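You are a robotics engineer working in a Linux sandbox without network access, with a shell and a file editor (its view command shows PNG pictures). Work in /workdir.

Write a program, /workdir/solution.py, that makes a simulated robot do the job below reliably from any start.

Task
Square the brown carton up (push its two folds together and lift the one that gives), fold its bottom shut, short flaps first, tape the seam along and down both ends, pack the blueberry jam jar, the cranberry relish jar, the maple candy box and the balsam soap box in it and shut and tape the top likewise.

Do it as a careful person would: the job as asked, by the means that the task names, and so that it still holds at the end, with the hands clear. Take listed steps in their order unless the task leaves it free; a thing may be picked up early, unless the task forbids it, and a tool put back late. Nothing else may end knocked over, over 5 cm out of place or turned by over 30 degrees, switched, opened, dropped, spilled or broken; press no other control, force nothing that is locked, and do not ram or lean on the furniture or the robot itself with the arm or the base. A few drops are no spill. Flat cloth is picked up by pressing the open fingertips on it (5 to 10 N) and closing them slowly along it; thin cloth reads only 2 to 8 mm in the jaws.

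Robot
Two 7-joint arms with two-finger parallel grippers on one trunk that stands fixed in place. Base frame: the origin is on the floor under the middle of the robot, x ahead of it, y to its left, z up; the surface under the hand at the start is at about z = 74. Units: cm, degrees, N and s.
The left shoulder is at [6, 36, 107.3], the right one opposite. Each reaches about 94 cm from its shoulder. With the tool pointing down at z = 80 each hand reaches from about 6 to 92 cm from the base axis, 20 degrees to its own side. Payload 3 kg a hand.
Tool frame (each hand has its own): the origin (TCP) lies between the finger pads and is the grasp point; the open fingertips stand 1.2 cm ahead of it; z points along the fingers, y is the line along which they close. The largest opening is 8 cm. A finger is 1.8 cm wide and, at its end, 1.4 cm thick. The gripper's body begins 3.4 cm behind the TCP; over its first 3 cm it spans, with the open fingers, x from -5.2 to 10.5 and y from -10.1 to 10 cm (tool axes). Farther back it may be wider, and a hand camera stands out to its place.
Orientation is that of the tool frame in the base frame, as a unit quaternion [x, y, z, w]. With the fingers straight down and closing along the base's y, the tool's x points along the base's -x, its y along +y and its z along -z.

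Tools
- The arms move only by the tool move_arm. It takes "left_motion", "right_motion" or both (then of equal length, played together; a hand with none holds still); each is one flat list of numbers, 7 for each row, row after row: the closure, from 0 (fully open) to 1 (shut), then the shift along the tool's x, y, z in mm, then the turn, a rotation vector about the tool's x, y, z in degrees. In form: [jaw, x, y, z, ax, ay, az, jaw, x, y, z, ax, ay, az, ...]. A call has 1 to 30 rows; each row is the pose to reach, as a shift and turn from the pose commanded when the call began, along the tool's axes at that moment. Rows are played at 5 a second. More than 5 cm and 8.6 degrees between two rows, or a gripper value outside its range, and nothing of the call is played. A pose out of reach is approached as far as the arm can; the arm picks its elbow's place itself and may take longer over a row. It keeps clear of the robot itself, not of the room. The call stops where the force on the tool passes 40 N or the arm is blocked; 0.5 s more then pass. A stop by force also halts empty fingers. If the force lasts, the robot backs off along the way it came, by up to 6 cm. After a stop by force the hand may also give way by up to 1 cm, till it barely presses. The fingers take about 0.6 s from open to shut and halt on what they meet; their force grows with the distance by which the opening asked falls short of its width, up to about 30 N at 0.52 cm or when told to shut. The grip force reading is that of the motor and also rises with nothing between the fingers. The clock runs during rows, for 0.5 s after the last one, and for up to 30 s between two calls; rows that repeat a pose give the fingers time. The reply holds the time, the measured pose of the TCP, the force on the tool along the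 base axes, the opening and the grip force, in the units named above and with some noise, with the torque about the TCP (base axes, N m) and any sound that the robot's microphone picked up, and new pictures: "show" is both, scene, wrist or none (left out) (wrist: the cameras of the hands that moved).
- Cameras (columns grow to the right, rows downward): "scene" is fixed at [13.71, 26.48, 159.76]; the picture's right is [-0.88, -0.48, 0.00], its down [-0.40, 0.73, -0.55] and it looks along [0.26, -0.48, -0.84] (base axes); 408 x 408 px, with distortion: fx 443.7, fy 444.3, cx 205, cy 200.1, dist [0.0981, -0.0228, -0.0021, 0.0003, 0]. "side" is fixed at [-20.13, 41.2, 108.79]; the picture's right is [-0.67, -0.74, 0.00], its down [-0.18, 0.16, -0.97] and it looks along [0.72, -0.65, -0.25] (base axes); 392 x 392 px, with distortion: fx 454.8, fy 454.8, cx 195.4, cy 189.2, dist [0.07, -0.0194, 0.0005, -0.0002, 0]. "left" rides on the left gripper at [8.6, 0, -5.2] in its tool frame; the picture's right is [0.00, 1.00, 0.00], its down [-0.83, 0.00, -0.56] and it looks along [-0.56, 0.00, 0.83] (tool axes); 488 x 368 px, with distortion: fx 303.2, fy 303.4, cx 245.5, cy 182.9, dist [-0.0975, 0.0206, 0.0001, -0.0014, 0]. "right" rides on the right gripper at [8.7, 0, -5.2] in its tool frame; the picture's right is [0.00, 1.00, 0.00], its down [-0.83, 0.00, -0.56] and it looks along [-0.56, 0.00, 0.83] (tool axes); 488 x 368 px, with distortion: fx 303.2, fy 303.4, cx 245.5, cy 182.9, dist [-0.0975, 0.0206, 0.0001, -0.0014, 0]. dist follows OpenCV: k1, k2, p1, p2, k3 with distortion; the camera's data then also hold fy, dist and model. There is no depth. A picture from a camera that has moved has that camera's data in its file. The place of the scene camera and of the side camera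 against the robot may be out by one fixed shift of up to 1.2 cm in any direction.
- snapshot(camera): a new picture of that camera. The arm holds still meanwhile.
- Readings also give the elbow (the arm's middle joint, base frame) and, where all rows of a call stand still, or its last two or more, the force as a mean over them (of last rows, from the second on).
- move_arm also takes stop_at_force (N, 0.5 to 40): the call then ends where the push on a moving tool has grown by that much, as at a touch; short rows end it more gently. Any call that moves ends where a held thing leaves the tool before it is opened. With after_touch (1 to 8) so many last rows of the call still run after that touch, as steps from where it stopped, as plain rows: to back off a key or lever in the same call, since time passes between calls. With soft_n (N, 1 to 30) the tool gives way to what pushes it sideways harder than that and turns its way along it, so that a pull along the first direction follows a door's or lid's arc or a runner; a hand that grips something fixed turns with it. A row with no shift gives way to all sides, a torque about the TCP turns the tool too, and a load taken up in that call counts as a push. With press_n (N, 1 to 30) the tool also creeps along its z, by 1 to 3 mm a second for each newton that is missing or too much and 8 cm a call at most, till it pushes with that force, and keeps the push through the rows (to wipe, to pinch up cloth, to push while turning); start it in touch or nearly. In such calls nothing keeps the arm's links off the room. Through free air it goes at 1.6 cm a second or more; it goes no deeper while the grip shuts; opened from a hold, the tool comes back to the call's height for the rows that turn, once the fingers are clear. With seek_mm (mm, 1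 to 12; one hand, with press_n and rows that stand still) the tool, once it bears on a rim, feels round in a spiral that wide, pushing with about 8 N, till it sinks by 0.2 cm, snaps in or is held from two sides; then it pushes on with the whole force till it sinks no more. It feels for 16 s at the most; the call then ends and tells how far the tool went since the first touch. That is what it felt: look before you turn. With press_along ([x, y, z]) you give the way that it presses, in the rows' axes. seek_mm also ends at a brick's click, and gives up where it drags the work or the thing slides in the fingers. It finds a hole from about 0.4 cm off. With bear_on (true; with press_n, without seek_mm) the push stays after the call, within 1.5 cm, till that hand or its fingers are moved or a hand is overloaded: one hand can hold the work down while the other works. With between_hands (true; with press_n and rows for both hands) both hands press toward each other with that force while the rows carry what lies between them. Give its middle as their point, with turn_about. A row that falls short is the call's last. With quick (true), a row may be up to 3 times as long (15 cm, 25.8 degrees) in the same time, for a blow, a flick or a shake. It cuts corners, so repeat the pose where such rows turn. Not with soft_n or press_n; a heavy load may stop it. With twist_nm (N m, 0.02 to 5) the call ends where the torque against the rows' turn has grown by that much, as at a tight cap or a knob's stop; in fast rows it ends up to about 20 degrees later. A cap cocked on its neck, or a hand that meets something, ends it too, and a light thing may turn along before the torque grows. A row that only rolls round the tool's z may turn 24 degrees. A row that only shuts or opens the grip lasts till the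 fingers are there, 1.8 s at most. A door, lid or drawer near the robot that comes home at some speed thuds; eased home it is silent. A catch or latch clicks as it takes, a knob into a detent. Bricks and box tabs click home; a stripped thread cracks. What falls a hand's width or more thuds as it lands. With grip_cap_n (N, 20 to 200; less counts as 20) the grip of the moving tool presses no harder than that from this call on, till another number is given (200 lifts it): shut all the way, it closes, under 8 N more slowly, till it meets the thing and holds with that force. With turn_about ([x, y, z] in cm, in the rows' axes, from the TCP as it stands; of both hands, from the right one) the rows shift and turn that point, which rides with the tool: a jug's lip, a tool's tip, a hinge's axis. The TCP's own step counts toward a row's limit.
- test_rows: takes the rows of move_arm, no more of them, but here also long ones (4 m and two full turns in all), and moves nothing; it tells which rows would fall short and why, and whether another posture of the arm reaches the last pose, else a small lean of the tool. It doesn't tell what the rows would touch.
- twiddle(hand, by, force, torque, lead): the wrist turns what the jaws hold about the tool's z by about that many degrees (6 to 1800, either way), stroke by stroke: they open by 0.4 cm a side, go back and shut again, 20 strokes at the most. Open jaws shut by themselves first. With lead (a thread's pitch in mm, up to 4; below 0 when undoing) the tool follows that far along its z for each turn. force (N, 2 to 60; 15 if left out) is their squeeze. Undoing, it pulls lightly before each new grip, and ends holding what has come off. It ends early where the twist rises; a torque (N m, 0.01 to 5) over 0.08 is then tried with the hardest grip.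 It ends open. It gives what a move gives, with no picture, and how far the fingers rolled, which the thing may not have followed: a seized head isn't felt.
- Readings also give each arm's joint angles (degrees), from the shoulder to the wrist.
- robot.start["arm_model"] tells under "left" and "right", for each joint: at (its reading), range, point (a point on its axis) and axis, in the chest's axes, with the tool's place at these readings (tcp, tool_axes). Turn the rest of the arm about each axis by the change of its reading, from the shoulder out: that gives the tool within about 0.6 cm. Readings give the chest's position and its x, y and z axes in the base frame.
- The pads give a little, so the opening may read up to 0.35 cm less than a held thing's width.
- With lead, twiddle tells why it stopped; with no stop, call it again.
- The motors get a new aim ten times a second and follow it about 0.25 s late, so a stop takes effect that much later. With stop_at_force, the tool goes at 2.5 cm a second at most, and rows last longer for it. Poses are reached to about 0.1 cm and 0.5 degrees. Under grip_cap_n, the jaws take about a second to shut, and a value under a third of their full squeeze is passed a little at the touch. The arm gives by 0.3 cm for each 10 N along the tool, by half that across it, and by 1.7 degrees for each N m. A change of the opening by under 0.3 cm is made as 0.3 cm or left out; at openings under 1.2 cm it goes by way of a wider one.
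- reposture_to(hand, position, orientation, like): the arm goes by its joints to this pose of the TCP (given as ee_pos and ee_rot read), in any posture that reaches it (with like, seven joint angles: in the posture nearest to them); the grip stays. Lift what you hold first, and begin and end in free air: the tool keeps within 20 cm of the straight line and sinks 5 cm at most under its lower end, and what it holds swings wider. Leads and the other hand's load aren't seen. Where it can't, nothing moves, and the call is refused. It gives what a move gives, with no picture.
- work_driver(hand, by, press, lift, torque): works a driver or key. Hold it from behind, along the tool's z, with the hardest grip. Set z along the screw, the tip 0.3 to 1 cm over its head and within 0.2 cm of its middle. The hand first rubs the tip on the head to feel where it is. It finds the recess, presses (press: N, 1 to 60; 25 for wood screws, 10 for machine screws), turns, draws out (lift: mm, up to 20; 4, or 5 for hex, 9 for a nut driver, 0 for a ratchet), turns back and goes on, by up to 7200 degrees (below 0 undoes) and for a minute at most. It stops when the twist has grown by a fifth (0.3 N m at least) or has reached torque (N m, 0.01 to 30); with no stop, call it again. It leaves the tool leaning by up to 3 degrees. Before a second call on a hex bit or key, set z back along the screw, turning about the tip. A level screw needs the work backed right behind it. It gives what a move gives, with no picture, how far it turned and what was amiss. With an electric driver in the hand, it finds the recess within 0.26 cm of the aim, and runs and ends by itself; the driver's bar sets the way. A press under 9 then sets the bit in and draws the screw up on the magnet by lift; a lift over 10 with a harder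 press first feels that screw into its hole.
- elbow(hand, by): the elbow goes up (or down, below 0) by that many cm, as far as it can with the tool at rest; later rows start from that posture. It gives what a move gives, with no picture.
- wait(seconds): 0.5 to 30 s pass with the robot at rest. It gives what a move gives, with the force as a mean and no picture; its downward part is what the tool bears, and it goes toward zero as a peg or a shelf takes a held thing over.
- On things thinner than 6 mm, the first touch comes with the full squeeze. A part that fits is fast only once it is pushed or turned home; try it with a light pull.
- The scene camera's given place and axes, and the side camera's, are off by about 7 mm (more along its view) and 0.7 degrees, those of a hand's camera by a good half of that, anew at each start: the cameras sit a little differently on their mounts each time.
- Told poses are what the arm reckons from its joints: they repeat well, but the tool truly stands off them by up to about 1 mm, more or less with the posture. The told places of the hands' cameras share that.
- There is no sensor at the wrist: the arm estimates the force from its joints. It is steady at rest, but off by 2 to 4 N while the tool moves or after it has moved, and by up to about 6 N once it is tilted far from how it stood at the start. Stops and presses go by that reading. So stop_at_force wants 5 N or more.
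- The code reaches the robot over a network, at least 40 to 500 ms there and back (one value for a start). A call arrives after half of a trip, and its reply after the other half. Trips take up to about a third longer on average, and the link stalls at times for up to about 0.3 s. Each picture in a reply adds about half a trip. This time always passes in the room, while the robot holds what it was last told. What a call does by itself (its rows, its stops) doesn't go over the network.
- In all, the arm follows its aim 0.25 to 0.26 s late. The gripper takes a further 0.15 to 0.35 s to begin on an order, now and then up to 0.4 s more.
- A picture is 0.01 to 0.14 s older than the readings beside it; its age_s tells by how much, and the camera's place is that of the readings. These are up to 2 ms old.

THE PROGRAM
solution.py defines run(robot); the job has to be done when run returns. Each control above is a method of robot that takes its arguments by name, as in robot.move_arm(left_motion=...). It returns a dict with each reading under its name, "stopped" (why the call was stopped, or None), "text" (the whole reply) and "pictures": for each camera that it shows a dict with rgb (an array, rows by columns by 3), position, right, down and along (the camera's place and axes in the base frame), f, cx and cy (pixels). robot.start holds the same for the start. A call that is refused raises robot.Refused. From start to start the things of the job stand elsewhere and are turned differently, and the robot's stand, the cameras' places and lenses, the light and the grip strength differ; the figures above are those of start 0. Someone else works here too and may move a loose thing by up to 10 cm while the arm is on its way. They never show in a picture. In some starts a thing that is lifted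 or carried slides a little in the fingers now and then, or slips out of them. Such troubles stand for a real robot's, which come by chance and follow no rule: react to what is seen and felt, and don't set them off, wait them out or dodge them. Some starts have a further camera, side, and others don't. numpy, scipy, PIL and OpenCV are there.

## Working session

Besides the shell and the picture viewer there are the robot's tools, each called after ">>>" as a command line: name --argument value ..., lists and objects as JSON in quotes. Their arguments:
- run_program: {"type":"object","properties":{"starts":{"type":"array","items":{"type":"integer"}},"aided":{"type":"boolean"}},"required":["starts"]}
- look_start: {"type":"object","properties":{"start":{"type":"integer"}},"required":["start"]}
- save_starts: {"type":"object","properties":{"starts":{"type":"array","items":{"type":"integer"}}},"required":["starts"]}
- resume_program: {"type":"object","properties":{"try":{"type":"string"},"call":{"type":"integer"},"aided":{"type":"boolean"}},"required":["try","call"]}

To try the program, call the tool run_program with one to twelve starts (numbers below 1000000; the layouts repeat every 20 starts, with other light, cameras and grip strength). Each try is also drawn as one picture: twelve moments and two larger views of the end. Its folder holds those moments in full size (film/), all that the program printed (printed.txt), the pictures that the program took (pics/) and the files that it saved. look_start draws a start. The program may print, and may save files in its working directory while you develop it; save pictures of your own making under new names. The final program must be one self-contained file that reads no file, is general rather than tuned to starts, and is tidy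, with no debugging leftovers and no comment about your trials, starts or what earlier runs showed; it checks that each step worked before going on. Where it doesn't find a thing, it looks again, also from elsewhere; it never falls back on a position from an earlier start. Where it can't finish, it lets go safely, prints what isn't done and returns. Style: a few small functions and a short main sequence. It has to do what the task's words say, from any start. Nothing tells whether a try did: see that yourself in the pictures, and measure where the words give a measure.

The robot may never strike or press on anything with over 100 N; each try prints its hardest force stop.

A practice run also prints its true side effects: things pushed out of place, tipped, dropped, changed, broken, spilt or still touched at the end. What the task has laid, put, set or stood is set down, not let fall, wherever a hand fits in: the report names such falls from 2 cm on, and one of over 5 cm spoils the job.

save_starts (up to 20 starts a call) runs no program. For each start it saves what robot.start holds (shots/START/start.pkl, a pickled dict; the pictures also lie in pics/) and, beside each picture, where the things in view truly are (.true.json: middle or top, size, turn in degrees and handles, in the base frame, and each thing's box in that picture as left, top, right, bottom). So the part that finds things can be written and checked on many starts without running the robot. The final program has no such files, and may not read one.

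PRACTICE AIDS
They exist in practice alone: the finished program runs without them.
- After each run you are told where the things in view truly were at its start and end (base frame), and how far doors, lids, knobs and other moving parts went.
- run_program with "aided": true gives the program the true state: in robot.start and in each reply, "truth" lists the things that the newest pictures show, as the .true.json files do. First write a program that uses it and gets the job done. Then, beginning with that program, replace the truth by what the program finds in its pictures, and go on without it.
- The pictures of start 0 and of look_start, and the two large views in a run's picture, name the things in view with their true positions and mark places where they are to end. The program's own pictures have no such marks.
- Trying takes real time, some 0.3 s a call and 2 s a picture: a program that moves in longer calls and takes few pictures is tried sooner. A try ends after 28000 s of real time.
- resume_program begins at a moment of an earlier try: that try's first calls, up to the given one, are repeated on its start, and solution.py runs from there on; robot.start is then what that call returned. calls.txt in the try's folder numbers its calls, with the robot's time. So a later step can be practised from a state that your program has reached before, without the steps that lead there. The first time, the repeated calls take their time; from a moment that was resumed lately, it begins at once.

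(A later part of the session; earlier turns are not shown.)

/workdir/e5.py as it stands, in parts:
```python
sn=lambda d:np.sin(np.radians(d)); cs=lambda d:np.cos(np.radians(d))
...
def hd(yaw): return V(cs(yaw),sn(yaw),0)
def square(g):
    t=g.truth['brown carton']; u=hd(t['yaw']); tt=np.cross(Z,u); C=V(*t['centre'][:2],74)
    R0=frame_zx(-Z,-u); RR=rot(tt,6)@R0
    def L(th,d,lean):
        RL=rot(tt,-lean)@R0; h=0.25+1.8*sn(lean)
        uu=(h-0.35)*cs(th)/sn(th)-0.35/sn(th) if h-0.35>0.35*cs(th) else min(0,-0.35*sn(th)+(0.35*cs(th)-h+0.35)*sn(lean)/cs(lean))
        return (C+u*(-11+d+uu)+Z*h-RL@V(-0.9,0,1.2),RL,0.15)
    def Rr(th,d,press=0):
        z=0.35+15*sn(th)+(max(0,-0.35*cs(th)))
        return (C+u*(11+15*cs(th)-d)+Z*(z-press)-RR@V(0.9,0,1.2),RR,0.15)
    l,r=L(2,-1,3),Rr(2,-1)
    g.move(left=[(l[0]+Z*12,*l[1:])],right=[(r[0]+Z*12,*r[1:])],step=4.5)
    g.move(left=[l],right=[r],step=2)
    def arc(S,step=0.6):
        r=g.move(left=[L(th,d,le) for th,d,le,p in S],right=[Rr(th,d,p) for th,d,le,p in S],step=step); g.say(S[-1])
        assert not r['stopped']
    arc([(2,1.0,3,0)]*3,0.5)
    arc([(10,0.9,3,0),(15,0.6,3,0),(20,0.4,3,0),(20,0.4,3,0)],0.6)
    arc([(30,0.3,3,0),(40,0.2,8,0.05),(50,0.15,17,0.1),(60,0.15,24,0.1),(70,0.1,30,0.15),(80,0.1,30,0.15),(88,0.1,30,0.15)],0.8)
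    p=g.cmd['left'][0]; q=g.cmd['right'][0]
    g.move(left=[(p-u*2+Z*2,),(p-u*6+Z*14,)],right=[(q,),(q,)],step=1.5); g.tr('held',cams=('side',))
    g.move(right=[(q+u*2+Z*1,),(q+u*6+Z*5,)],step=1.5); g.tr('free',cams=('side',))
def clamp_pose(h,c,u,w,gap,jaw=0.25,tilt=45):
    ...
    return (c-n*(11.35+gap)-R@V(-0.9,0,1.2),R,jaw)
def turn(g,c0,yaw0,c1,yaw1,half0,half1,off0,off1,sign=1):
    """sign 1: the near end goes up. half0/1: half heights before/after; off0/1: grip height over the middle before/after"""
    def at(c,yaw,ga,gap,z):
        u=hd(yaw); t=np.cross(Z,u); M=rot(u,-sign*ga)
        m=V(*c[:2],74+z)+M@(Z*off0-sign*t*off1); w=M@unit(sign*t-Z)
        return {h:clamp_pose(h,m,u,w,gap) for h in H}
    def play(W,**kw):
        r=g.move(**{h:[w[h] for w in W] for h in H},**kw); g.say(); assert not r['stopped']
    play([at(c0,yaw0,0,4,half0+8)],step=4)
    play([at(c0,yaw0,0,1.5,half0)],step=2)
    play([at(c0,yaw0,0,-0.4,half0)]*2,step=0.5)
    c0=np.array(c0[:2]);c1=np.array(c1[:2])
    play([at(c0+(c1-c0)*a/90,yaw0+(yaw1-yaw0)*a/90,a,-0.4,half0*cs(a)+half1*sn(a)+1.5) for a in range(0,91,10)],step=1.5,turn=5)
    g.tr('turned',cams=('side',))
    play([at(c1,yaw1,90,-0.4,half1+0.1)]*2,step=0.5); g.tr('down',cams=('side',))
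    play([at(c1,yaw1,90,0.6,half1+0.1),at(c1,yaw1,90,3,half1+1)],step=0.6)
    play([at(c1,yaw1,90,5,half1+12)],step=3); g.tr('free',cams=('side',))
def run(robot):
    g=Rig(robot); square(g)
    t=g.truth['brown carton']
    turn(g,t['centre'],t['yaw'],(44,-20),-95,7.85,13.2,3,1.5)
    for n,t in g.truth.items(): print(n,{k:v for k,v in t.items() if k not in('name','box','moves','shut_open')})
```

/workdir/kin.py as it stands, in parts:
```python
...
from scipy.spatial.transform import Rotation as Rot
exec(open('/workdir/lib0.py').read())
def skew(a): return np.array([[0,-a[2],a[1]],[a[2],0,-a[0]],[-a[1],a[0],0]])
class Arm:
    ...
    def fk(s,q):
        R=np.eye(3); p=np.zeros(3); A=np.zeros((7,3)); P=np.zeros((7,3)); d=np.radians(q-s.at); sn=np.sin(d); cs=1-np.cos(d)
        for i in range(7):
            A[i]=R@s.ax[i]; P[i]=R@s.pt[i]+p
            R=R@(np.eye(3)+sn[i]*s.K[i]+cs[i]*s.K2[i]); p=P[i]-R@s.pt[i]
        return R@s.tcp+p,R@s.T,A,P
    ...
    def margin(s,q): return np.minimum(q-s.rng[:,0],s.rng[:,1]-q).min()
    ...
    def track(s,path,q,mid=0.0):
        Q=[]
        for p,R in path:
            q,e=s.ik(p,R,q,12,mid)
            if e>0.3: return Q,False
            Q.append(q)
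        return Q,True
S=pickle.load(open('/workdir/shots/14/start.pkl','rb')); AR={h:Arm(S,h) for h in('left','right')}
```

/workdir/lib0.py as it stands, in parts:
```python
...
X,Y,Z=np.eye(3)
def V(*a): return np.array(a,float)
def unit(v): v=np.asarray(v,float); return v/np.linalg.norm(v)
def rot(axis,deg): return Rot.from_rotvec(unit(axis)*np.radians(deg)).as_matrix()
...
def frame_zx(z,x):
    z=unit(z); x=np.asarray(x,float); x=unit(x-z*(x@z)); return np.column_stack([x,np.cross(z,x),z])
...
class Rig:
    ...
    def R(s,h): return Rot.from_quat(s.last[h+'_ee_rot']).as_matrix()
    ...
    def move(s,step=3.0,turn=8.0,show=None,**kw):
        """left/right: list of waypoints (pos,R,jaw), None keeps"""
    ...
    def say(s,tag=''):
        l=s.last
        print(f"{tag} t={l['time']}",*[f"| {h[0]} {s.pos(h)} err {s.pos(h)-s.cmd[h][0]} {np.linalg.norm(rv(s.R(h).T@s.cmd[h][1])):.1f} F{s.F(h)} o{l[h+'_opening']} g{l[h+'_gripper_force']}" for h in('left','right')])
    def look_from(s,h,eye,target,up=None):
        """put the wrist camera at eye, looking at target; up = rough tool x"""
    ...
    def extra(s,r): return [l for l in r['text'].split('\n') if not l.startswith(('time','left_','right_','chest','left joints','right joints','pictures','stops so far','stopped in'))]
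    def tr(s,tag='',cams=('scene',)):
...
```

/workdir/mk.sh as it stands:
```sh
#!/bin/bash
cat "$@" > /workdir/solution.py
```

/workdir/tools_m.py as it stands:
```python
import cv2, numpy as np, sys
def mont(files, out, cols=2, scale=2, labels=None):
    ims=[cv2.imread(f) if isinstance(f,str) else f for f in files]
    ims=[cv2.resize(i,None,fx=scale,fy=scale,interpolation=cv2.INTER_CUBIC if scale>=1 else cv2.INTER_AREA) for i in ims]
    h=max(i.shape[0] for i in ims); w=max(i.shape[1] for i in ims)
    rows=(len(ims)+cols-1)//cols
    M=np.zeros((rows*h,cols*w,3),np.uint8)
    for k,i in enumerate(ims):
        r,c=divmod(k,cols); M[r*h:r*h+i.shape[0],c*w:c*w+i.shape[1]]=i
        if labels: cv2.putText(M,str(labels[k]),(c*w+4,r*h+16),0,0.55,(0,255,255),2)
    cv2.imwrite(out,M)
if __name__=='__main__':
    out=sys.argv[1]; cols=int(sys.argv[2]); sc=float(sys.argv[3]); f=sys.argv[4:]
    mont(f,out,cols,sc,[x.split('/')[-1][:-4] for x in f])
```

```bash
cd /workdir && cat runs/014_start14/printed.txt | cut -c1-200 | head -20; python3 tools_m.py tmp/a.png 3 1.2 runs/014_start14/pics/*side.png
```

```text
(2, 1.0, 3, 0) t=7.7 | l [48.63 -5.66 75.44] err [ 0.27  1.01 -0.06] 1.1 F[ 1.7 21.7  1.8] o6.71 g0.5 | r [ 45.78 -44.37  76.14] err [-0.01 -0.82  0.17] 0.8 F[ -1.  -25.5  -1. ] o6.82 g0.1
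(20, 0.4, 3, 0) t=10.7 | l [48.47 -5.6  75.42] err [ 0.06  0.36 -0.08] 0.7 F[-2.4  7.9  1. ] o6.71 g0.2 | r [ 45.8  -43.52  80.69] err [-0.01 -0.27  0.11] 0.3 F[-1.6 -9.3 -0.1] o6.8 g0.1
(88, 0.1, 30, 0.15) t=16.8 | l [48.53 -4.83 75.73] err [ 0.05  0.2  -0.01] 0.6 F[-1.2  6.5  0.2] o6.71 g0.1 | r [ 46.78 -30.1   90.51] err [ 0.05 -0.09  0.22] 0.3 F[ 0.2 -4.   4. ] o6.8 g0.1
held babo=0 bato=0 bawa=89 frto=-0 lebo=0 leto=0 lewa=91 ribo=-0 rito=-0 riwa=91 ([47.4, -18.3, 74.2], -94.0, 0) ([42.4, -18.0, 81.8], -94.0)
free babo=0 bato=0 bawa=140 frto=0 lebo=0 leto=0 lewa=40 ribo=0 rito=-0 riwa=40 ([47.6, -12.9, 74.2], -93.0, 0) ([42.7, -12.7, 81.8], -93.0)
TEXT ['right hand out of reach, approached as far as the arm can: row 14 (row 14: joint 7 at its end (1 is at the shoulder); short by 0.5 cm and 8.0 degrees)']
TEXT ['right hand out of reach, approached as far as the arm can: row 14 (row 14: joint 7 at its end (1 is at the shoulder); short by 0.5 cm and 8.0 degrees)']
 t=27.6 | l [47.51  2.94 91.97] err [0. 0. 0.] 0.0 F[-2.3 -1.3  0.9] o6.4 g0.1 | r [ 45.47 -32.17  93.75] err [0. 0. 0.] 0.0 F[-0.5  1.6 -3.1] o6.2 g0.1
TEXT ['right hand out of reach, approached as far as the arm can: row 1 (row 1: joint 7 at its end (1 is at the shoulder); short by 1.1 cm and 7.0 degrees)']
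TEXT ['right hand out of reach, approached as far as the arm can: row 1 (row 1: joint 7 at its end (1 is at the shoulder); short by 1.1 cm and 7.0 degrees)']
 t=29.1 | l [47.46  2.81 91.08] err [0. 0. 0.] 0.0 F[-1.8 -1.3 -0.1] o6.01 g0.1 | r [ 45.42 -32.18  93.59] err [0. 0. 0.] 0.0 F[-1.3  1.3 -3.2] o5.9 g0.1
TEXT ['right hand out of reach, approached as far as the arm can: row 1 (row 1: joint 7 at its end (1 is at the shoulder); short by 0.4 cm and 2.0 degrees)']
TEXT ['right hand out of reach, approached as far as the arm can: row 1 (row 1: joint 7 at its end (1 is at the shoulder); short by 0.4 cm and 2.0 degrees)']
 t=30.2 | l [47.37  2.63 90.79] err [0. 0. 0.] 0.0 F[-1.5 -1.4  3. ] o6.01 g0.0 | r [ 45.45 -32.19  93.47] err [0. 0. 0.] 0.0 F[-0.5  1.1 -3.7] o5.9 g0.0
TEXT ['right hand out of reach, approached as far as the arm can: row 1 (row 1: joint 7 at its end (1 is at the shoulder); short by 0.6 cm and 4.0 degrees)']
TEXT ['right hand out of reach, approached as far as the arm can: row 1 (row 1: joint 7 at its end (1 is at the shoulder); short by 0.6 cm and 4.0 degrees)']
Traceback (most recent call last):
```

View /workdir/tmp/a.png

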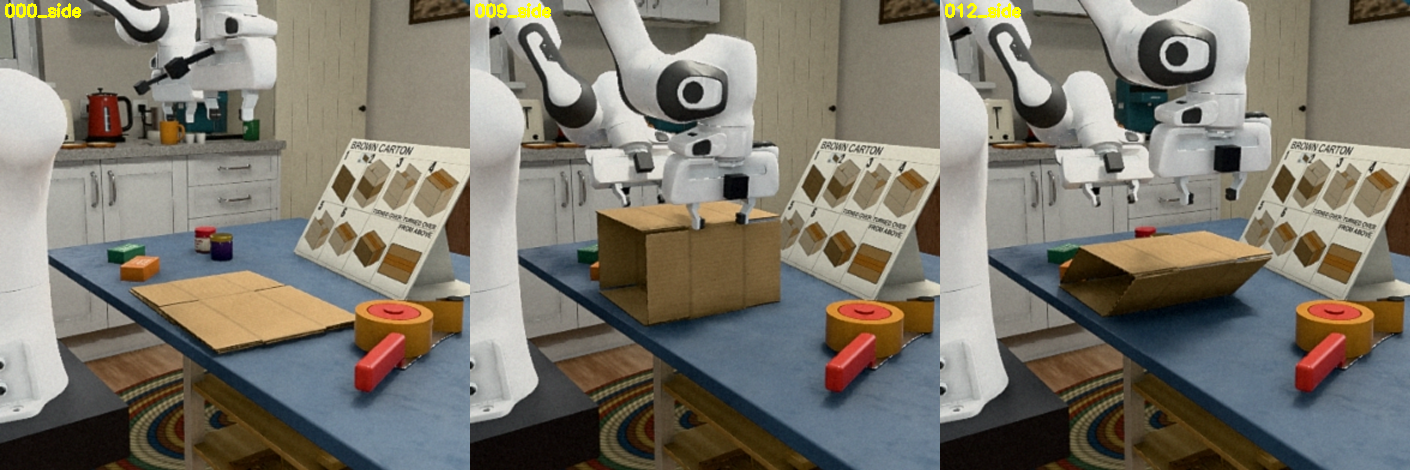

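```bash
cd /workdir
cat > k3.py <<'EOF'
from kin import *
exec(open('e5.py').read().split('def square')[0])
Q0={h:np.array(S[h+'_joint angles']) for h in H}
def clamp_pose(h,c,u,w,gap,tilt):
    n=-SG[h]*u; f=-SG[h]; R=frame_zx(n*sn(tilt)+w*cs(tilt),f*(-n*cs(tilt)+w*sn(tilt)))
    return (c-n*(11.35+gap)-R@V(-0.9*f,0,1.2),R)
def interp(a,b,n=8):
    w=Rot.from_matrix(a[1].T@b[1]).as_rotvec(); return [(a[0]+(b[0]-a[0])*t,a[1]@Rot.from_rotvec(w*t).as_matrix()) for t in np.arange(1,n+1)/n]
for h,tilt in(('left',44),('right',62)):
  a=AR[h]
  for c in((42,-12),(42,-22),(42,-32),(50,-12),(50,-22),(50,-32),(58,-25)):
    o=[]
    for yaw in(-115,-100,-90,-75):
        u=hd(yaw); t=np.cross(Z,u); m=V(*c,74+12)
        P=lambda r:clamp_pose(h,m,u,rot(u,r)@-Z,0,tilt)
        Q,ok=a.track(interp(a.fk(Q0[h])[:2],P(0),14),Q0[h],0.1); s=''
        for sg in(1,-1):
            QQ,k=a.track([P(sg*r) for r in range(0,91,5)],Q[-1],0.1) if ok else ([],0)
            n=sum(a.margin(q)>5 for q in QQ); s+='%3d '%(5*(n-1))
        o.append(s)
    print(h,c,*o,sep=' | ')
EOF
python3 k3.py
```

```text
left | (42, -12) |  35  90  |  35  90  |  30  90  |  15  90 
left | (42, -22) |  40  90  |  50  90  |  40  90  |  40  90 
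left | (42, -32) |  45  70  |  25  90  |  15  90  |   5  90 
left | (50, -12) |  75  85  |  45  90  |  50  90  |  35  90 
left | (50, -22) |  65  60  |  35  90  |  45  90  |   5  90 
left | (50, -32) |  65  40  |  35  90  |  25  90  |  20  90 
left | (58, -25) |  65  25  |  45  60  |  35  90  |  20  90 
right | (42, -12) |  -5  80  |  90  90  |  90  90  |  90  90 
right | (42, -22) |   5  90  |  90  90  |  90  90  |  90  90 
right | (42, -32) |  90  90  |  90  90  |  90  90  |  90  90 
right | (50, -12) |  90  90  |  90  90  |  90  90  |  90  90 
right | (50, -22) |  90  90  |  90  90  |  90  90  |  90  90 
right | (50, -32) |  90  90  |  90  90  |  90  90  |  90  90 
right | (58, -25) |  90  90  |  90  90  |  90  90  |  90  85 
```

```bash
cd /workdir && python3 - <<'EOF'
s=open('/workdir/e5.py').read()
a=s.index("    g.move(right=[(q+u*2+Z*1,)"); b=s.index("def turn")
s=s[:a]+'''    g.move(right=[Rr(th,0,0.35) for th in range(90,136,5)]+[Rr(135,0,0.35)]*4,step=0.9); g.say(); g.tr('over',cams=('side',))
    g.move(right=[Rr(th,0,0.1) for th in range(130,84,-5)],step=0.9); g.say()
    q=g.cmd['right'][0]
    g.move(right=[(q+u*2+Z*1,),(q+u*6+Z*5,)],step=1.5); g.tr('free',cams=('side',))
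def clamp_pose(h,c,u,w,gap,jaw=0.25):
    tilt={'left':44,'right':62}[h]
    n=-SG[h]*u; f=-SG[h]; R=frame_zx(n*sn(tilt)+w*cs(tilt),f*(-n*cs(tilt)+w*sn(tilt)))
    return (c-n*(11.35+gap)-R@V(-0.9*f,0,1.2),R,jaw)
'''+s[b:]
s=s.replace("w=M@unit(sign*t-Z)","w=M@rot(u,25 if sign>0 else -65)@-Z")
s=s.replace("    def play(W,**kw):","    def play(W,**kw):").replace("assert not r['stopped']\n    play([at(c0,yaw0,0,4","assert not r['stopped'] and not g.extra(r)\n    play([at(c0,yaw0,0,4")
s=s.replace("""    for n,t in g.truth.items(): print(n,{k:v for k,v in t.items() if k not in('name','box','moves','shut_open')})""","""    json.dump(g.truth,open('truth.json','w'))""")
open('/workdir/e5.py','w').write(s)
s=open('/workdir/lib0.py').read()
s=s.replace("""for h in('left','right')])
    def look_from""","""for h in('left','right')],*([[round(v) for v in l[h+'_joint angles']] for h in('left','right')] if s.joints else []))
    joints=True
    def look_from""")
open('/workdir/lib0.py','w').write(s)
EOF
./mk.sh lib0.py e5.py
cat > last.sh <<'EOF'
#!/bin/bash
# last.sh [camera] [cols] [scale]: montage of the newest run's pictures
d=$(ls -d /workdir/runs/* | tail -1); echo $d
python3 /workdir/tools_m.py /workdir/tmp/a.png ${2:-4} ${3:-1} $(ls $d/pics/*${1:-side}.png | grep -v /000_ | tail -${4:-16})
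EOF
chmod +x last.sh
```

```text
(no output)
```

>>> run_program --starts '[14]' --aided true

```text
start 14: the program ran to its end; ended at 52 s after 22 calls; force stops 0; side effects: none; picture: runs/015_start14/film.png
truly, at the start (base frame, cm): brown carton middle [47.6, -17.6, 74.2], turned -94.0 degrees; blueberry jam jar middle [63.4, 6.1, 76.8], turned 159.0 degrees; brown carton inside top [42.7, -17.3, 81.8], turned -94.0 degrees; cranberry relish jar middle [64.2, 14.7, 76.8], turned -90.0 degrees; maple candy box middle [42.0, 3.3, 75.5], turned -137.0 degrees; balsam soap box middle [44.9, 17.2, 75.5], turned -153.0 degrees; brown carton back wall middle [46.5, -32.6, 75.1], turned to 178.0 degrees (shut 90.0, open 0.0); brown carton back bottom flap middle [37.1, -31.9, 75.1], turned to 0.0 degrees (shut 90.0, open 0.0); brown carton right wall middle [46.2, -36.1, 74.4], turned to 2.0 degrees (shut 90.0, open 0.0); brown carton back top flap middle [55.8, -33.3, 75.1], turned to 0.0 degrees (shut 90.0, open 0.0); brown carton right bottom flap middle [37.2, -35.4, 74.4], turned to -0.0 degrees (shut 90.0, open 0.0); brown carton left wall middle [47.9, -14.1, 74.8], turned to 2.0 degrees (shut 90.0, open 0.0); brown carton front bottom flap middle [38.3, -16.9, 74.2], turned to 0.0 degrees (shut 90.0, open 0.0); brown carton left bottom flap middle [38.9, -13.4, 74.8], turned to 0.0 degrees (shut 90.0, open 0.0); brown carton right top flap middle [55.2, -36.8, 74.4], turned to -0.0 degrees (shut 90.0, open 0.0); brown carton front top flap middle [57.0, -18.3, 74.2], turned to 0.0 degrees (shut 90.0, open 0.0)
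truly, at the end (base frame, cm): brown carton middle [46.5, -14.7, 74.2], turned -79.0 degrees; blueberry jam jar middle [63.4, 6.1, 76.8], turned 159.0 degrees; brown carton inside top [41.6, -15.6, 81.8], turned -79.0 degrees; cranberry relish jar middle [64.2, 14.7, 76.8], turned -90.0 degrees; balsam soap box middle [44.9, 17.2, 75.5], turned -153.0 degrees; brown carton back bottom flap middle [38.7, -23.8, 87.6], turned to -0.7 degrees (shut 90.0, open 0.0); brown carton left top flap middle [53.9, -5.7, 81.0], turned to -0.5 degrees (shut 90.0, open 0.0); brown carton left wall middle [45.1, -7.4, 81.0], turned to 60.0 degrees (shut 90.0, open 0.0); brown carton back wall middle [47.9, -22.0, 87.6], turned to 120.0 degrees (shut 90.0, open 0.0); brown carton right bottom flap middle [40.5, -31.0, 80.8], turned to 1.1 degrees (shut 90.0, open 0.0); brown carton right wall middle [49.3, -29.4, 80.8], turned to 60.0 degrees (shut 90.0, open 0.0); brown carton back top flap middle [57.1, -20.3, 87.5], turned to 0.1 degrees (shut 90.0, open 0.0); brown carton left bottom flap middle [36.3, -9.1, 81.0], turned to 0.0 degrees (shut 90.0, open 0.0); brown carton right top flap middle [58.2, -27.7, 80.8], turned to -0.0 degrees (shut 90.0, open 0.0); brown carton front top flap middle [55.7, -12.9, 74.3], turned to 1.2 degrees (shut 90.0, open 0.0); red tape gun middle [53.2, -55.5, 76.9], turned 24.0 degrees
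truly, parts that move: brown carton back wall turns from 90 (shut) to 0 (open) degrees: 178 at the start, 45 to 178 on the way, 120 at the end; brown carton back bottom flap turns from 90 (shut) to 0 (open) degrees: 0 at the start, -0.9 to 0 on the way, -0.7 at the end; brown carton right wall turns from 90 (shut) to 0 (open) degrees: 2 at the start, 2 to 135 on the way, 60 at the end; brown carton back top flap turns from 90 (shut) to 0 (open) degrees: 0 at the start, 0 to 0.1 on the way, 0.1 at the end; brown carton right bottom flap turns from 90 (shut) to 0 (open) degrees: -0 at the start, -0 to 2 on the way, 1.1 at the end; brown carton left wall turns from 90 (shut) to 0 (open) degrees: 2 at the start, 2 to 135 on the way, 60 at the end; brown carton front bottom flap turns from 90 (shut) to 0 (open) degrees: 0 at the start, 0 to 0.2 on the way, 0.2 at the end; brown carton left bottom flap turns from 90 (shut) to 0 (open) degrees: 0 at the start, 0 to 0 on the way, 0 at the end
2], -94.0, 0) ([42.4, -17.3, 81.8], -94.0)
 t=30.5 | l [48.87  0.92 89.75] err [-0.03 -0.04  0.01] 0.2 F[-1.1 -1.9  1.3] o6.91 g0.1 | r [ 46.67 -30.93  90.44] err [-0.   -0.03  0.15] 0.1 F[-0.8 -1.4  2.3] o6.91 g0.1 [-33, 34, 65, 137, -9, 16, -61] [-2, -6, 9, 155, 14, 31, 89]
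free babo=0 bato=0 bawa=98 frto=0 lebo=0 leto=0 lewa=82 ribo=-0 rito=-0 riwa=82 ([47.4, -17.9, 74.2], -94.0, 0) ([42.4, -17.5, 81.8], -94.0)
 t=35.9 | l [46.92 -1.01 93.08] err [-0.06 -0.01  0.01] 0.2 F[-1.  -0.2 -0.8] o6.01 g0.0 | r [ 44.78 -34.6   92.65] err [-0.05 -0.01  0.01] 0.2 F[-1.1  2.1 -2.3] o6.01 g0.1 [-32, 35, 64, 148, -16, -20, -69] [2, -1, -24, 154, 73, 70, 1]
 t=37.7 | l [46.8  -3.54 85.08] err [-0.   -0.05  0.01] 0.2 F[-0.9 -2.7  2.1] o6.01 g0.0 | r [ 44.98 -32.02  84.62] err [-0.02  0.08 -0.02] 0.2 F[-0.7  1.  -2.2] o6.01 g0.1 [-14, 46, 50, 142, -11, -29, -78] [4, 15, -20, 151, 85, 70, -12]
 t=39.4 | l [46.61 -5.37 85.1 ] err [-0.06  0.02  0.03] 0.3 F[-1.7  2.8  1.6] o6.01 g0.1 | r [ 45.07 -30.25  84.67] err [-0.06 -0.05  0.03] 0.3 F[-0.7 -1.2 -2.9] o6.01 g0.0 [-10, 46, 49, 140, -9, -29, -78] [5, 14, -18, 152, 88, 69, -11]
 t=45.8 | l [48.39 -7.77 90.31] err [0.1  0.13 0.01] 0.7 F[-3.1  2.1  6.4] o6.01 g0.1 | r [ 45.61 -32.7   90.06] err [-0.09 -0.07 -0.04] 0.3 F[-2.5 -1.6 -2.4] o6.03 g0.5 [-22, 67, 63, 102, 14, 63, -42] [0, 27, -20, 126, 54, 103, 84]
turned babo=-1 bato=0 bawa=143 frbo=0 frto=4 lebo=0 leto=-1 lewa=37 ribo=2 riwa=37 ([45.8, -13.8, 78.8], -79.0, 23) ([41.0, -11.7, 86.2], -79.0)
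 t=47.8 | l [48.43 -7.77 89.06] err [0.14 0.13 0.16] 1.1 F[-1.5  2.   8. ] o5.98 g0.0 | r [ 45.67 -32.77  88.7 ] err [-0.03 -0.14 -0.  ] 0.5 F[-3.2 -4.5 -0.6] o6.05 g0.8 [-21, 68, 62, 102, 13, 62, -43] [0, 29, -20, 126, 54, 103, 83]
down babo=-1 bato=0 bawa=147 frbo=0 frto=6 lebo=0 leto=-3 lewa=33 ribo=1 riwa=33 ([45.5, -12.9, 78.6], -81.0, 21) ([41.2, -10.8, 86.4], -81.0)
 t=50.4 | l [48.56 -4.53 89.77] err [-0.02 -0.02 -0.03] 0.1 F[-2.9 -2.5  2.2] o6.01 g0.1 | r [ 45.35 -36.    89.58] err [-0.05  0.02 -0.02] 0.0 F[ 0.3  1.8 -3.4] o6.01 g0.0 [-26, 66, 63, 104, 13, 65, -44] [-2, 29, -22, 124, 51, 105, 83]
 t=52.0 | l [ 48.76  -2.51 100.81] err [0.   0.01 0.01] 0.1 F[-4.3  0.   1.8] o6.01 g0.1 | r [ 45.2  -38.01 100.63] err [-0.03 -0.    0.03] 0.2 F[-0.2  2.6 -3.5] o6.01 g0.1 [-34, 57, 72, 108, 18, 71, -39] [-3, 15, -25, 125, 47, 112, 92]
free babo=-1 bato=0 bawa=120 frto=1 lebo=0 leto=-0 lewa=60 ribo=1 rito=-0 riwa=60 ([46.5, -14.7, 74.2], -79.0, 0) ([41.6, -15.6, 81.8], -79.0)
```

```bash
cd /workdir && ./last.sh side 3 1.2
```

```text
/workdir/runs/015_start14
```

View /workdir/tmp/a.png

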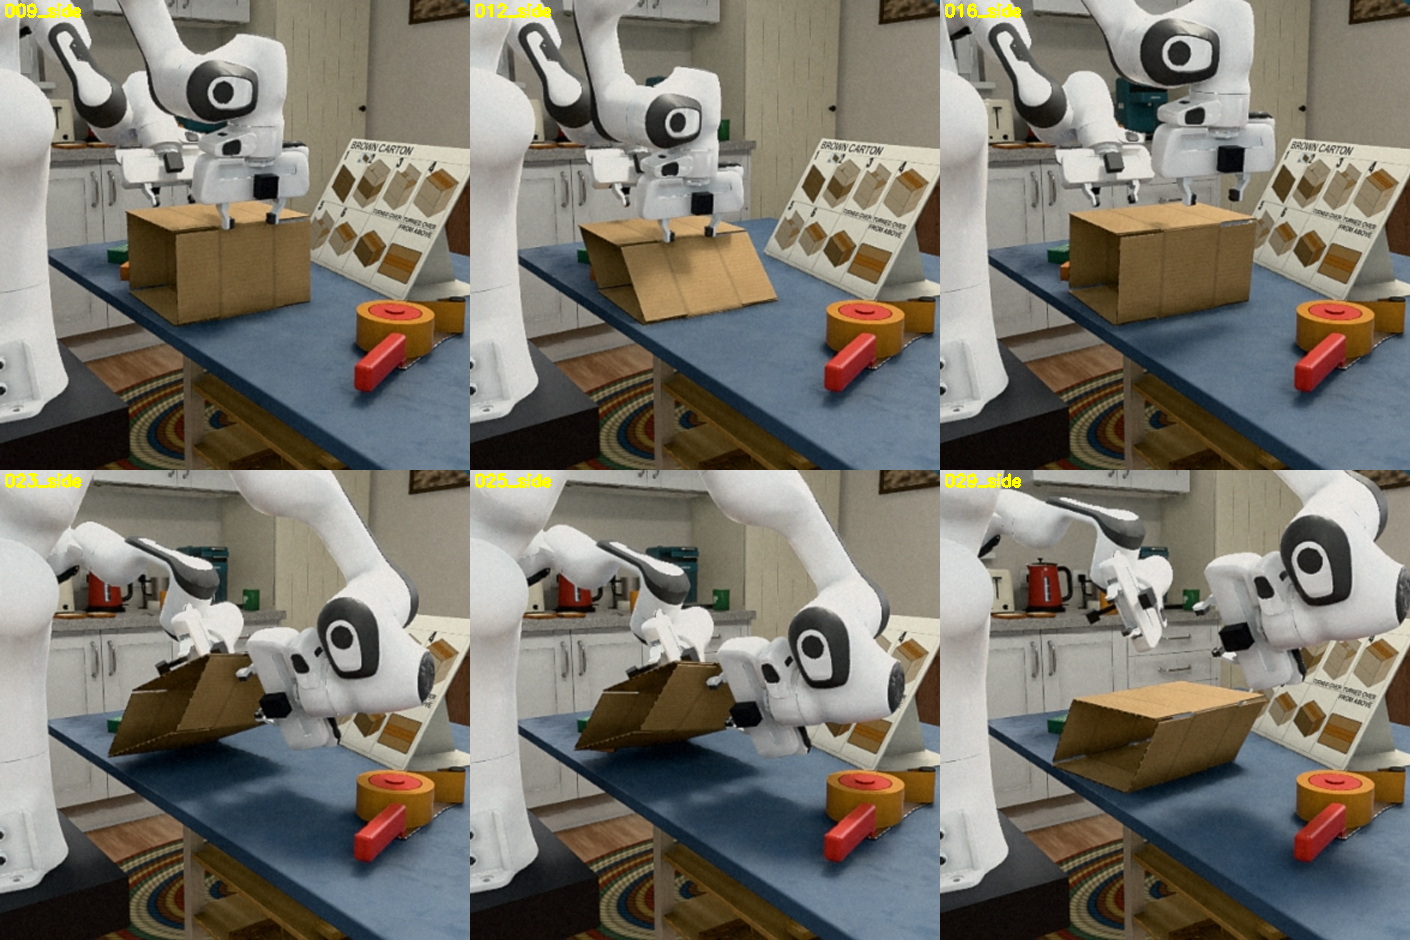

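```bash
cd /workdir && head -9 runs/015_start14/printed.txt | cut -c1-220; cat runs/015_start14/calls.txt | tr '\n' ';'; ls runs/015_start14/film; python3 tools_m.py tmp/a.png 3 1.2 runs/015_start14/film/0[6-9]* runs/015_start14/film/1*
```

```text
(2, 1.0, 3, 0) t=7.6 | l [48.61 -5.68 75.4 ] err [ 0.25  0.99 -0.1 ] 1.1 F[-1.6 23.8  3.7] o6.91 g0.3 | r [ 45.76 -44.37  76.12] err [-0.03 -0.82  0.15] 0.8 F[ -1.7 -25.2  -1.5] o6.91 g0.1 [28, 40, 15, 115, -18, 26, -39]
(20, 0.4, 3, 0) t=10.6 | l [48.5  -5.61 75.38] err [ 0.09  0.35 -0.12] 0.6 F[-0.2  7.4 -0.1] o6.91 g0.1 | r [ 45.81 -43.56  80.61] err [ 0.   -0.31  0.03] 0.4 F[-1.5 -9.5  0.1] o6.91 g0.1 [28, 40, 15, 115, -17, 26, -39] 
(88, 0.1, 30, 0.15) t=16.7 | l [48.57 -4.89 75.73] err [ 0.09  0.14 -0.01] 0.6 F[-0.9  4.6 -0.1] o6.91 g0.1 | r [ 46.79 -30.1   90.5 ] err [ 0.06 -0.09  0.21] 0.3 F[-1.2 -3.9  4.7] o6.91 g0.1 [-4, 50, 40, 125, -13, 2, -5
held babo=0 bato=0 bawa=89 frto=-0 lebo=0 leto=0 lewa=91 ribo=-0 rito=-0 riwa=91 ([47.3, -18.3, 74.2], -94.0, 0) ([42.4, -18.0, 81.8], -94.0)
 t=25.4 | l [48.86  0.92 89.76] err [-0.04 -0.04  0.02] 0.2 F[-1.  -1.9  1.2] o6.91 g0.0 | r [ 47.57 -19.05  86.32] err [ 0.07 -0.04  0.37] 0.2 F[ 0.5 -2.9  8.4] o6.91 g0.1 [-33, 34, 65, 137, -9, 16, -61] [5, 6, 17, 149,
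over babo=0 bato=0 bawa=45 frto=0 lebo=0 leto=0 lewa=135 ribo=-0 rito=-0 riwa=135 ([47.4, -17.7, 74.2], -94.0, 0) ([42.4, -17.3, 81.8], -94.0)
 t=30.5 | l [48.87  0.92 89.75] err [-0.03 -0.04  0.01] 0.2 F[-1.1 -1.9  1.3] o6.91 g0.1 | r [ 46.67 -30.93  90.44] err [-0.   -0.03  0.15] 0.1 F[-0.8 -1.4  2.3] o6.91 g0.1 [-33, 34, 65, 137, -9, 16, -61] [-2, -6, 9, 155
free babo=0 bato=0 bawa=98 frto=0 lebo=0 leto=0 lewa=82 ribo=-0 rito=-0 riwa=82 ([47.4, -17.9, 74.2], -94.0, 0) ([42.4, -17.5, 81.8], -94.0)
 t=35.9 | l [46.92 -1.01 93.08] err [-0.06 -0.01  0.01] 0.2 F[-1.  -0.2 -0.8] o6.01 g0.0 | r [ 44.78 -34.6   92.65] err [-0.05 -0.01  0.01] 0.2 F[-1.1  2.1 -2.3] o6.01 g0.1 [-32, 35, 64, 148, -16, -20, -69] [2, -1, -24, 
1 3.6 s move_arm;2 5.6 s move_arm;3 7.6 s move_arm;4 10.6 s move_arm;5 16.7 s move_arm;6 19.7 s move_arm;7 19.9 s snapshot;8 25.4 s move_arm;9 25.7 s snapshot;10 30.5 s move_arm;11 32.5 s move_arm;12 32.8 s snapshot;13 35.9 s move_arm;14 37.7 s move_arm;15 39.4 s move_arm;16 45.8 s move_arm;17 46.1 s snapshot;18 47.8 s move_arm;19 48.0 s snapshot;20 50.4 s move_arm;21 52.0 s move_arm;22 52.2 s snapshot;00_0s.png
01_6s.png
02_6s.png
03_17s.png
04_25s.png
05_31s.png
06_31s.png
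07_36s.png
08_46s.png
09_52s.png
10_52s.png
11_52s.png
```

View /workdir/tmp/a.png

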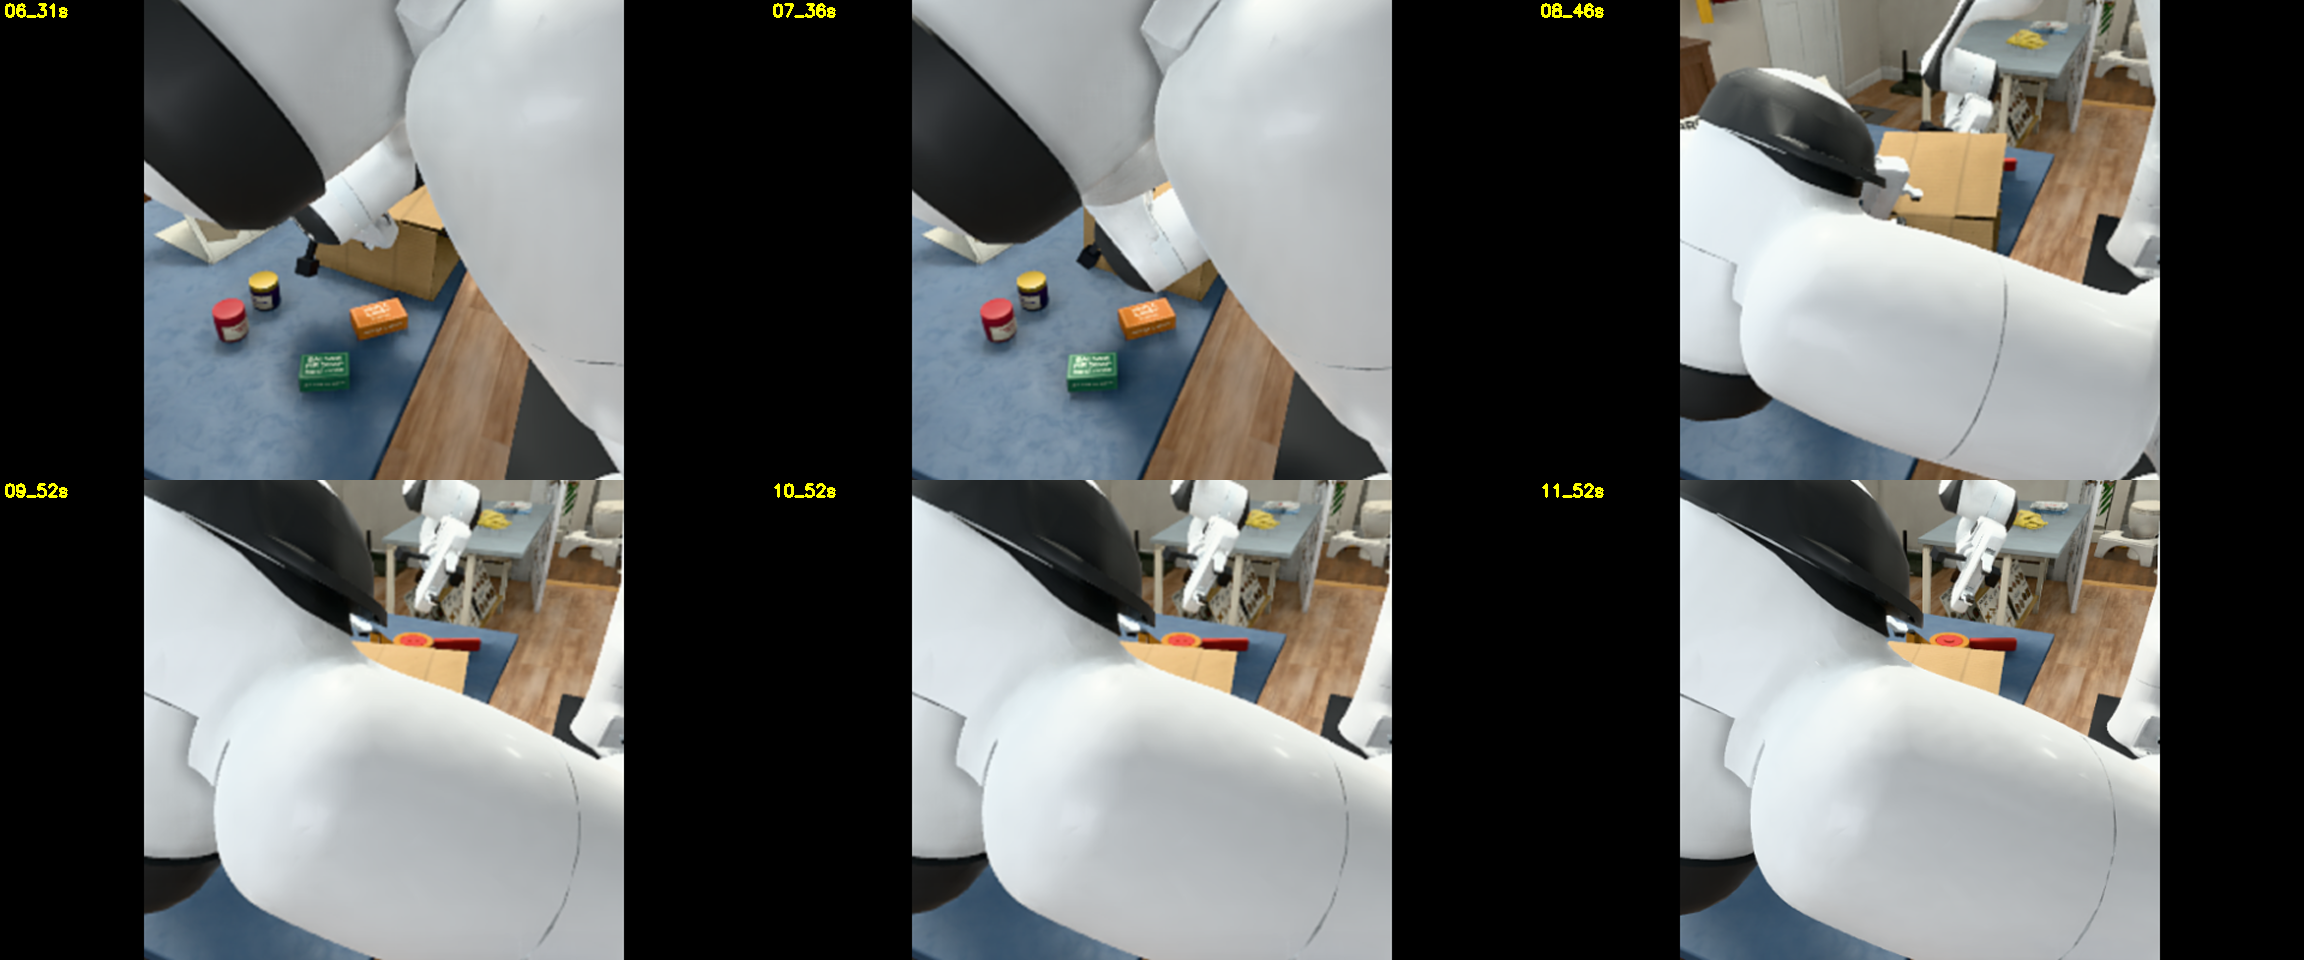

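```bash
cd /workdir && python3 - <<'EOF'
s=open('/workdir/e5.py').read()
open('/workdir/ebase.py','w').write(s[:s.index('def run')])
EOF
cat > e6.py <<'EOF'
def run(robot):
    g=Rig(robot); g.tr('',('side',)); t=g.truth['brown carton']; u=hd(t['yaw']); tt=np.cross(Z,u); C=V(*t['centre'][:2],74)
    R0=frame_zx(-Z,-u); RR=rot(tt,6)@R0
    def Rr(th,d,press=0):
        z=0.35+15*sn(th)+(max(0,-0.35*cs(th)))
        return (C+u*(11+15*cs(th)-d)+Z*(z-press)-RR@V(0.9,0,1.2),RR,0.15)
    g.jaw['right']=0.15
    robot.wait(seconds=10); g.tr('after 10 s',('side',))
    g.move(right=[Rr(135,0,0.1)]+[Rr(th,0,0.1) for th in range(130,84,-5)],step=0.9); g.say()
    q=g.cmd['right'][0]
    g.move(right=[(q+u*2+Z*1,),(q+u*6+Z*5,)],step=1.5); g.tr('free',cams=('side',))
    robot.wait(seconds=15); g.tr('after 15 s',('side',))
    t=g.truth['brown carton']; c=t['centre']
    def at(ga,gap,z):
        M=rot(u,-ga); m=V(*c[:2],74+z)+M@(Z*3-tt*1.0); w=M@rot(u,25)@-Z
        return {h:clamp_pose(h,m,u,w,gap) for h in H}
    def play(W,**kw):
        r=g.move(**{h:[w[h] for w in W] for h in H},**kw); g.say(); assert not r['stopped'] and not g.extra(r)
    play([at(0,4,16)],step=4); play([at(0,1.5,7.85)],step=2)
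    for gap in(0,-0.3,-0.6,-0.9):
        play([at(0,gap,7.85)]*3,step=0.5)
    g.tr('clamped',('side',))
    for a in(0,15,30,60,90):
        play([at(b,-0.9,7.85*cs(b)+13.2*sn(b)+1.5) for b in range(max(0,a-(15 if a<60 else 30)),a+1,5)],step=1.5,turn=5); g.tr(a,('side',))
EOF
./mk.sh lib0.py ebase.py e6.py
```

```text
(no output)
```

>>> resume_program --try "runs/015_start14" --call 8 --aided true

```text
start 14: the program ran to its end; ended at 82 s after 25 calls; force stops 0; side effects: gift carton left top is still touched; gift carton right bottom is still touched; picture: runs/016_start14/film.png
truly, at the start (base frame, cm): brown carton middle [47.6, -17.6, 74.2], turned -94.0 degrees; blueberry jam jar middle [63.4, 6.1, 76.8], turned 159.0 degrees; brown carton inside top [42.7, -17.3, 81.8], turned -94.0 degrees; cranberry relish jar middle [64.2, 14.7, 76.8], turned -90.0 degrees; maple candy box middle [42.0, 3.3, 75.5], turned -137.0 degrees; balsam soap box middle [44.9, 17.2, 75.5], turned -153.0 degrees; brown carton back wall middle [46.5, -32.6, 75.1], turned to 178.0 degrees (shut 90.0, open 0.0); brown carton back bottom flap middle [37.1, -31.9, 75.1], turned to 0.0 degrees (shut 90.0, open 0.0); brown carton right wall middle [46.2, -36.1, 74.4], turned to 2.0 degrees (shut 90.0, open 0.0); brown carton back top flap middle [55.8, -33.3, 75.1], turned to 0.0 degrees (shut 90.0, open 0.0); brown carton right bottom flap middle [37.2, -35.4, 74.4], turned to -0.0 degrees (shut 90.0, open 0.0); brown carton left wall middle [47.9, -14.1, 74.8], turned to 2.0 degrees (shut 90.0, open 0.0); brown carton front bottom flap middle [38.3, -16.9, 74.2], turned to 0.0 degrees (shut 90.0, open 0.0); brown carton left bottom flap middle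 [38.9, -13.4, 74.8], turned to 0.0 degrees (shut 90.0, open 0.0); brown carton right top flap middle [55.2, -36.8, 74.4], turned to -0.0 degrees (shut 90.0, open 0.0); brown carton front top flap middle [57.0, -18.3, 74.2], turned to 0.0 degrees (shut 90.0, open 0.0)
truly, at the end (base frame, cm): brown carton middle [44.6, -10.0, 81.5], turned -71.0 degrees; blueberry jam jar middle [63.4, 6.1, 76.8], turned 159.0 degrees; brown carton inside top [43.1, -8.4, 90.4], turned -71.0 degrees; cranberry relish jar middle [64.2, 14.7, 76.8], turned -90.0 degrees; maple candy box middle [42.0, 3.3, 75.5], turned -137.0 degrees; balsam soap box middle [44.9, 17.2, 75.5], turned -153.0 degrees; brown carton right wall middle [51.5, -25.2, 88.4], turned to 26.9 degrees (shut 90.0, open 0.0); brown carton right bottom flap middle [43.7, -26.9, 92.5], turned to 1.2 degrees (shut 90.0, open 0.0); brown carton left wall middle [44.5, -4.7, 83.8], turned to 26.9 degrees (shut 90.0, open 0.0); brown carton left top flap middle [52.4, -2.7, 80.0], turned to -4.8 degrees (shut 90.0, open 0.0); brown carton back wall middle [51.5, -19.9, 90.7], turned to 153.1 degrees (shut 90.0, open 0.0); brown carton back bottom flap middle [43.4, -21.8, 94.9], turned to 0.3 degrees (shut 90.0, open 0.0); brown carton front top flap middle [52.9, -8.0, 77.7], turned to 7.3 degrees (shut 90.0, open 0.0); brown carton right top flap middle [59.4, -23.5, 84.3], turned to -0.0 degrees (shut 90.0, open 0.0); brown carton left bottom flap middle [36.7, -6.4, 87.9], turned to -0.0 degrees (shut 90.0, open 0.0); brown carton back top flap middle [59.7, -18.1, 86.4], turned to 0.0 degrees (shut 90.0, open 0.0)
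truly, parts that move: brown carton back wall turns from 90 (shut) to 0 (open) degrees: 178 at the start, 45 to 178 on the way, 153.1 at the end; brown carton back bottom flap turns from 90 (shut) to 0 (open) degrees: 0 at the start, 0 to 0.3 on the way, 0.3 at the end; brown carton right wall turns from 90 (shut) to 0 (open) degrees: 2 at the start, 2 to 135 on the way, 26.9 at the end; brown carton back top flap turns from 90 (shut) to 0 (open) degrees: 0 at the start, 0 to 0 on the way, 0 at the end; brown carton right bottom flap turns from 90 (shut) to 0 (open) degrees: -0 at the start, -0 to 1.2 on the way, 1.2 at the end; brown carton left wall turns from 90 (shut) to 0 (open) degrees: 2 at the start, 2 to 135 on the way, 26.9 at the end; brown carton front bottom flap turns from 90 (shut) to 0 (open) degrees: 0 at the start, 0 to 0.2 on the way, 0.2 at the end; brown carton left bottom flap turns from 90 (shut) to 0 (open) degrees: 0 at the start, 0 to 0 on the way, -0 at the end
 150, 86, 69, -12]
 t=69.6 | l [46.81 -6.18 85.13] err [0.05 0.04 0.06] 0.1 F[0.5 1.5 2.2] o6.09 g0.1 | r [ 45.14 -30.68  84.25] err [-0.11 -0.04 -0.39] 0.4 F[-1.3 -2.2 -4. ] o6.01 g0.2 [-9, 46, 48, 139, -8, -29, -77] [4, 15, -18, 151, 87, 69, -12]
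 t=71.0 | l [46.77 -6.26 85.15] err [0.04 0.26 0.08] 0.3 F[-0.9  6.2  3.9] o6.09 g0.0 | r [ 45.21 -30.66  84.33] err [-0.06 -0.32 -0.31] 0.3 F[-1.5 -7.4 -2.6] o6.01 g0.0 [-9, 46, 48, 139, -8, -29, -77] [4, 15, -18, 151, 87, 70, -11]
clamped babo=0 bawa=112 frbo=0 frto=0 lebo=-0 leto=-0 lewa=68 ribo=0 rito=0 riwa=68 ([47.8, -17.0, 76.4], -89.0, 12) ([42.8, -15.5, 83.9], -89.0)
 t=72.6 | l [46.78 -6.51 86.62] err [0.05 0.01 0.05] 0.2 F[-2.4  2.1  1.3] o6.09 g0.1 | r [ 45.15 -30.39  85.76] err [-0.12 -0.05 -0.38] 0.1 F[-1.3  0.  -3.3] o6.01 g0.0 [-10, 44, 50, 139, -8, -27, -76] [4, 12, -18, 152, 86, 69, -10]
0 babo=0 bato=0 bawa=115 frbo=0 lebo=-0 leto=-0 lewa=65 ribo=0 rito=0 riwa=65 ([47.8, -16.8, 77.0], -89.0, 15) ([42.8, -14.9, 84.4], -89.0)
 t=74.6 | l [47.56 -6.52 89.97] err [-0.04  0.06  0.08] 0.3 F[-3.1  0.2  2.2] o6.09 g0.4 | r [ 45.95 -30.48  89.06] err [-0.07 -0.09 -0.37] 0.2 F[-0.4 -0.2 -4.4] o6.01 g0.1 [-23, 43, 62, 137, -8, -6, -67] [5, 7, -19, 149, 75, 69, 14]
15 babo=0 bato=0 bawa=117 frbo=0 lebo=-0 leto=-0 lewa=63 ribo=0 rito=0 riwa=63 ([47.3, -14.9, 76.5], -90.0, 11) ([42.5, -13.4, 84.2], -90.0)
 t=76.5 | l [48.54 -6.62 92.27] err [0.05 0.02 0.04] 0.2 F[-2.7  0.9  1.9] o6.09 g0.0 | r [ 46.67 -30.47  91.39] err [-0.11 -0.02 -0.38] 0.4 F[-0.5 -0.4 -5. ] o6.01 g0.1 [-30, 47, 69, 131, -4, 13, -63] [5, 7, -19, 145, 66, 73, 34]
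30 babo=0 bato=0 bawa=118 frbo=0 lebo=-0 leto=-0 lewa=62 ribo=0 rito=0 riwa=62 ([45.2, -14.6, 79.3], -87.0, 18) ([42.3, -13.2, 87.8], -87.0)
 t=79.1 | l [50.08 -6.76 93.55] err [ 0.02 -0.01  0.13] 0.2 F[-3.4 -0.8  4.7] o6.07 g0.1 | r [ 48.   -30.54  92.68] err [-0.13  0.   -0.35] 0.3 F[-1.9 -0.4 -3.6] o6.01 g0.1 [-28, 54, 68, 114, 7, 44, -54] [4, 15, -19, 133, 58, 88, 65]
60 babo=0 bato=0 bawa=121 frto=6 lebo=-0 leto=-1 lewa=59 ribo=0 rito=0 riwa=59 ([43.6, -14.3, 81.6], -81.0, 31) ([42.8, -12.8, 90.6], -81.0)
 t=81.7 | l [50.99 -6.83 89.97] err [-0.05 -0.01  0.17] 0.4 F[-4.3 -2.9  7.5] o6.03 g0.0 | r [ 48.89 -30.52  89.27] err [-0.06  0.08 -0.33] 0.2 F[-2.6  0.8 -4.1] o5.98 g0.0 [-21, 68, 61, 97, 14, 66, -43] [1, 31, -18, 121, 57, 103, 87]
90 babo=0 bato=0 bawa=153 frto=7 lebo=-0 leto=-5 lewa=27 ribo=1 rito=-0 riwa=27 ([44.6, -10.0, 81.5], -71.0, 30) ([43.1, -8.4, 90.4], -71.0)
```

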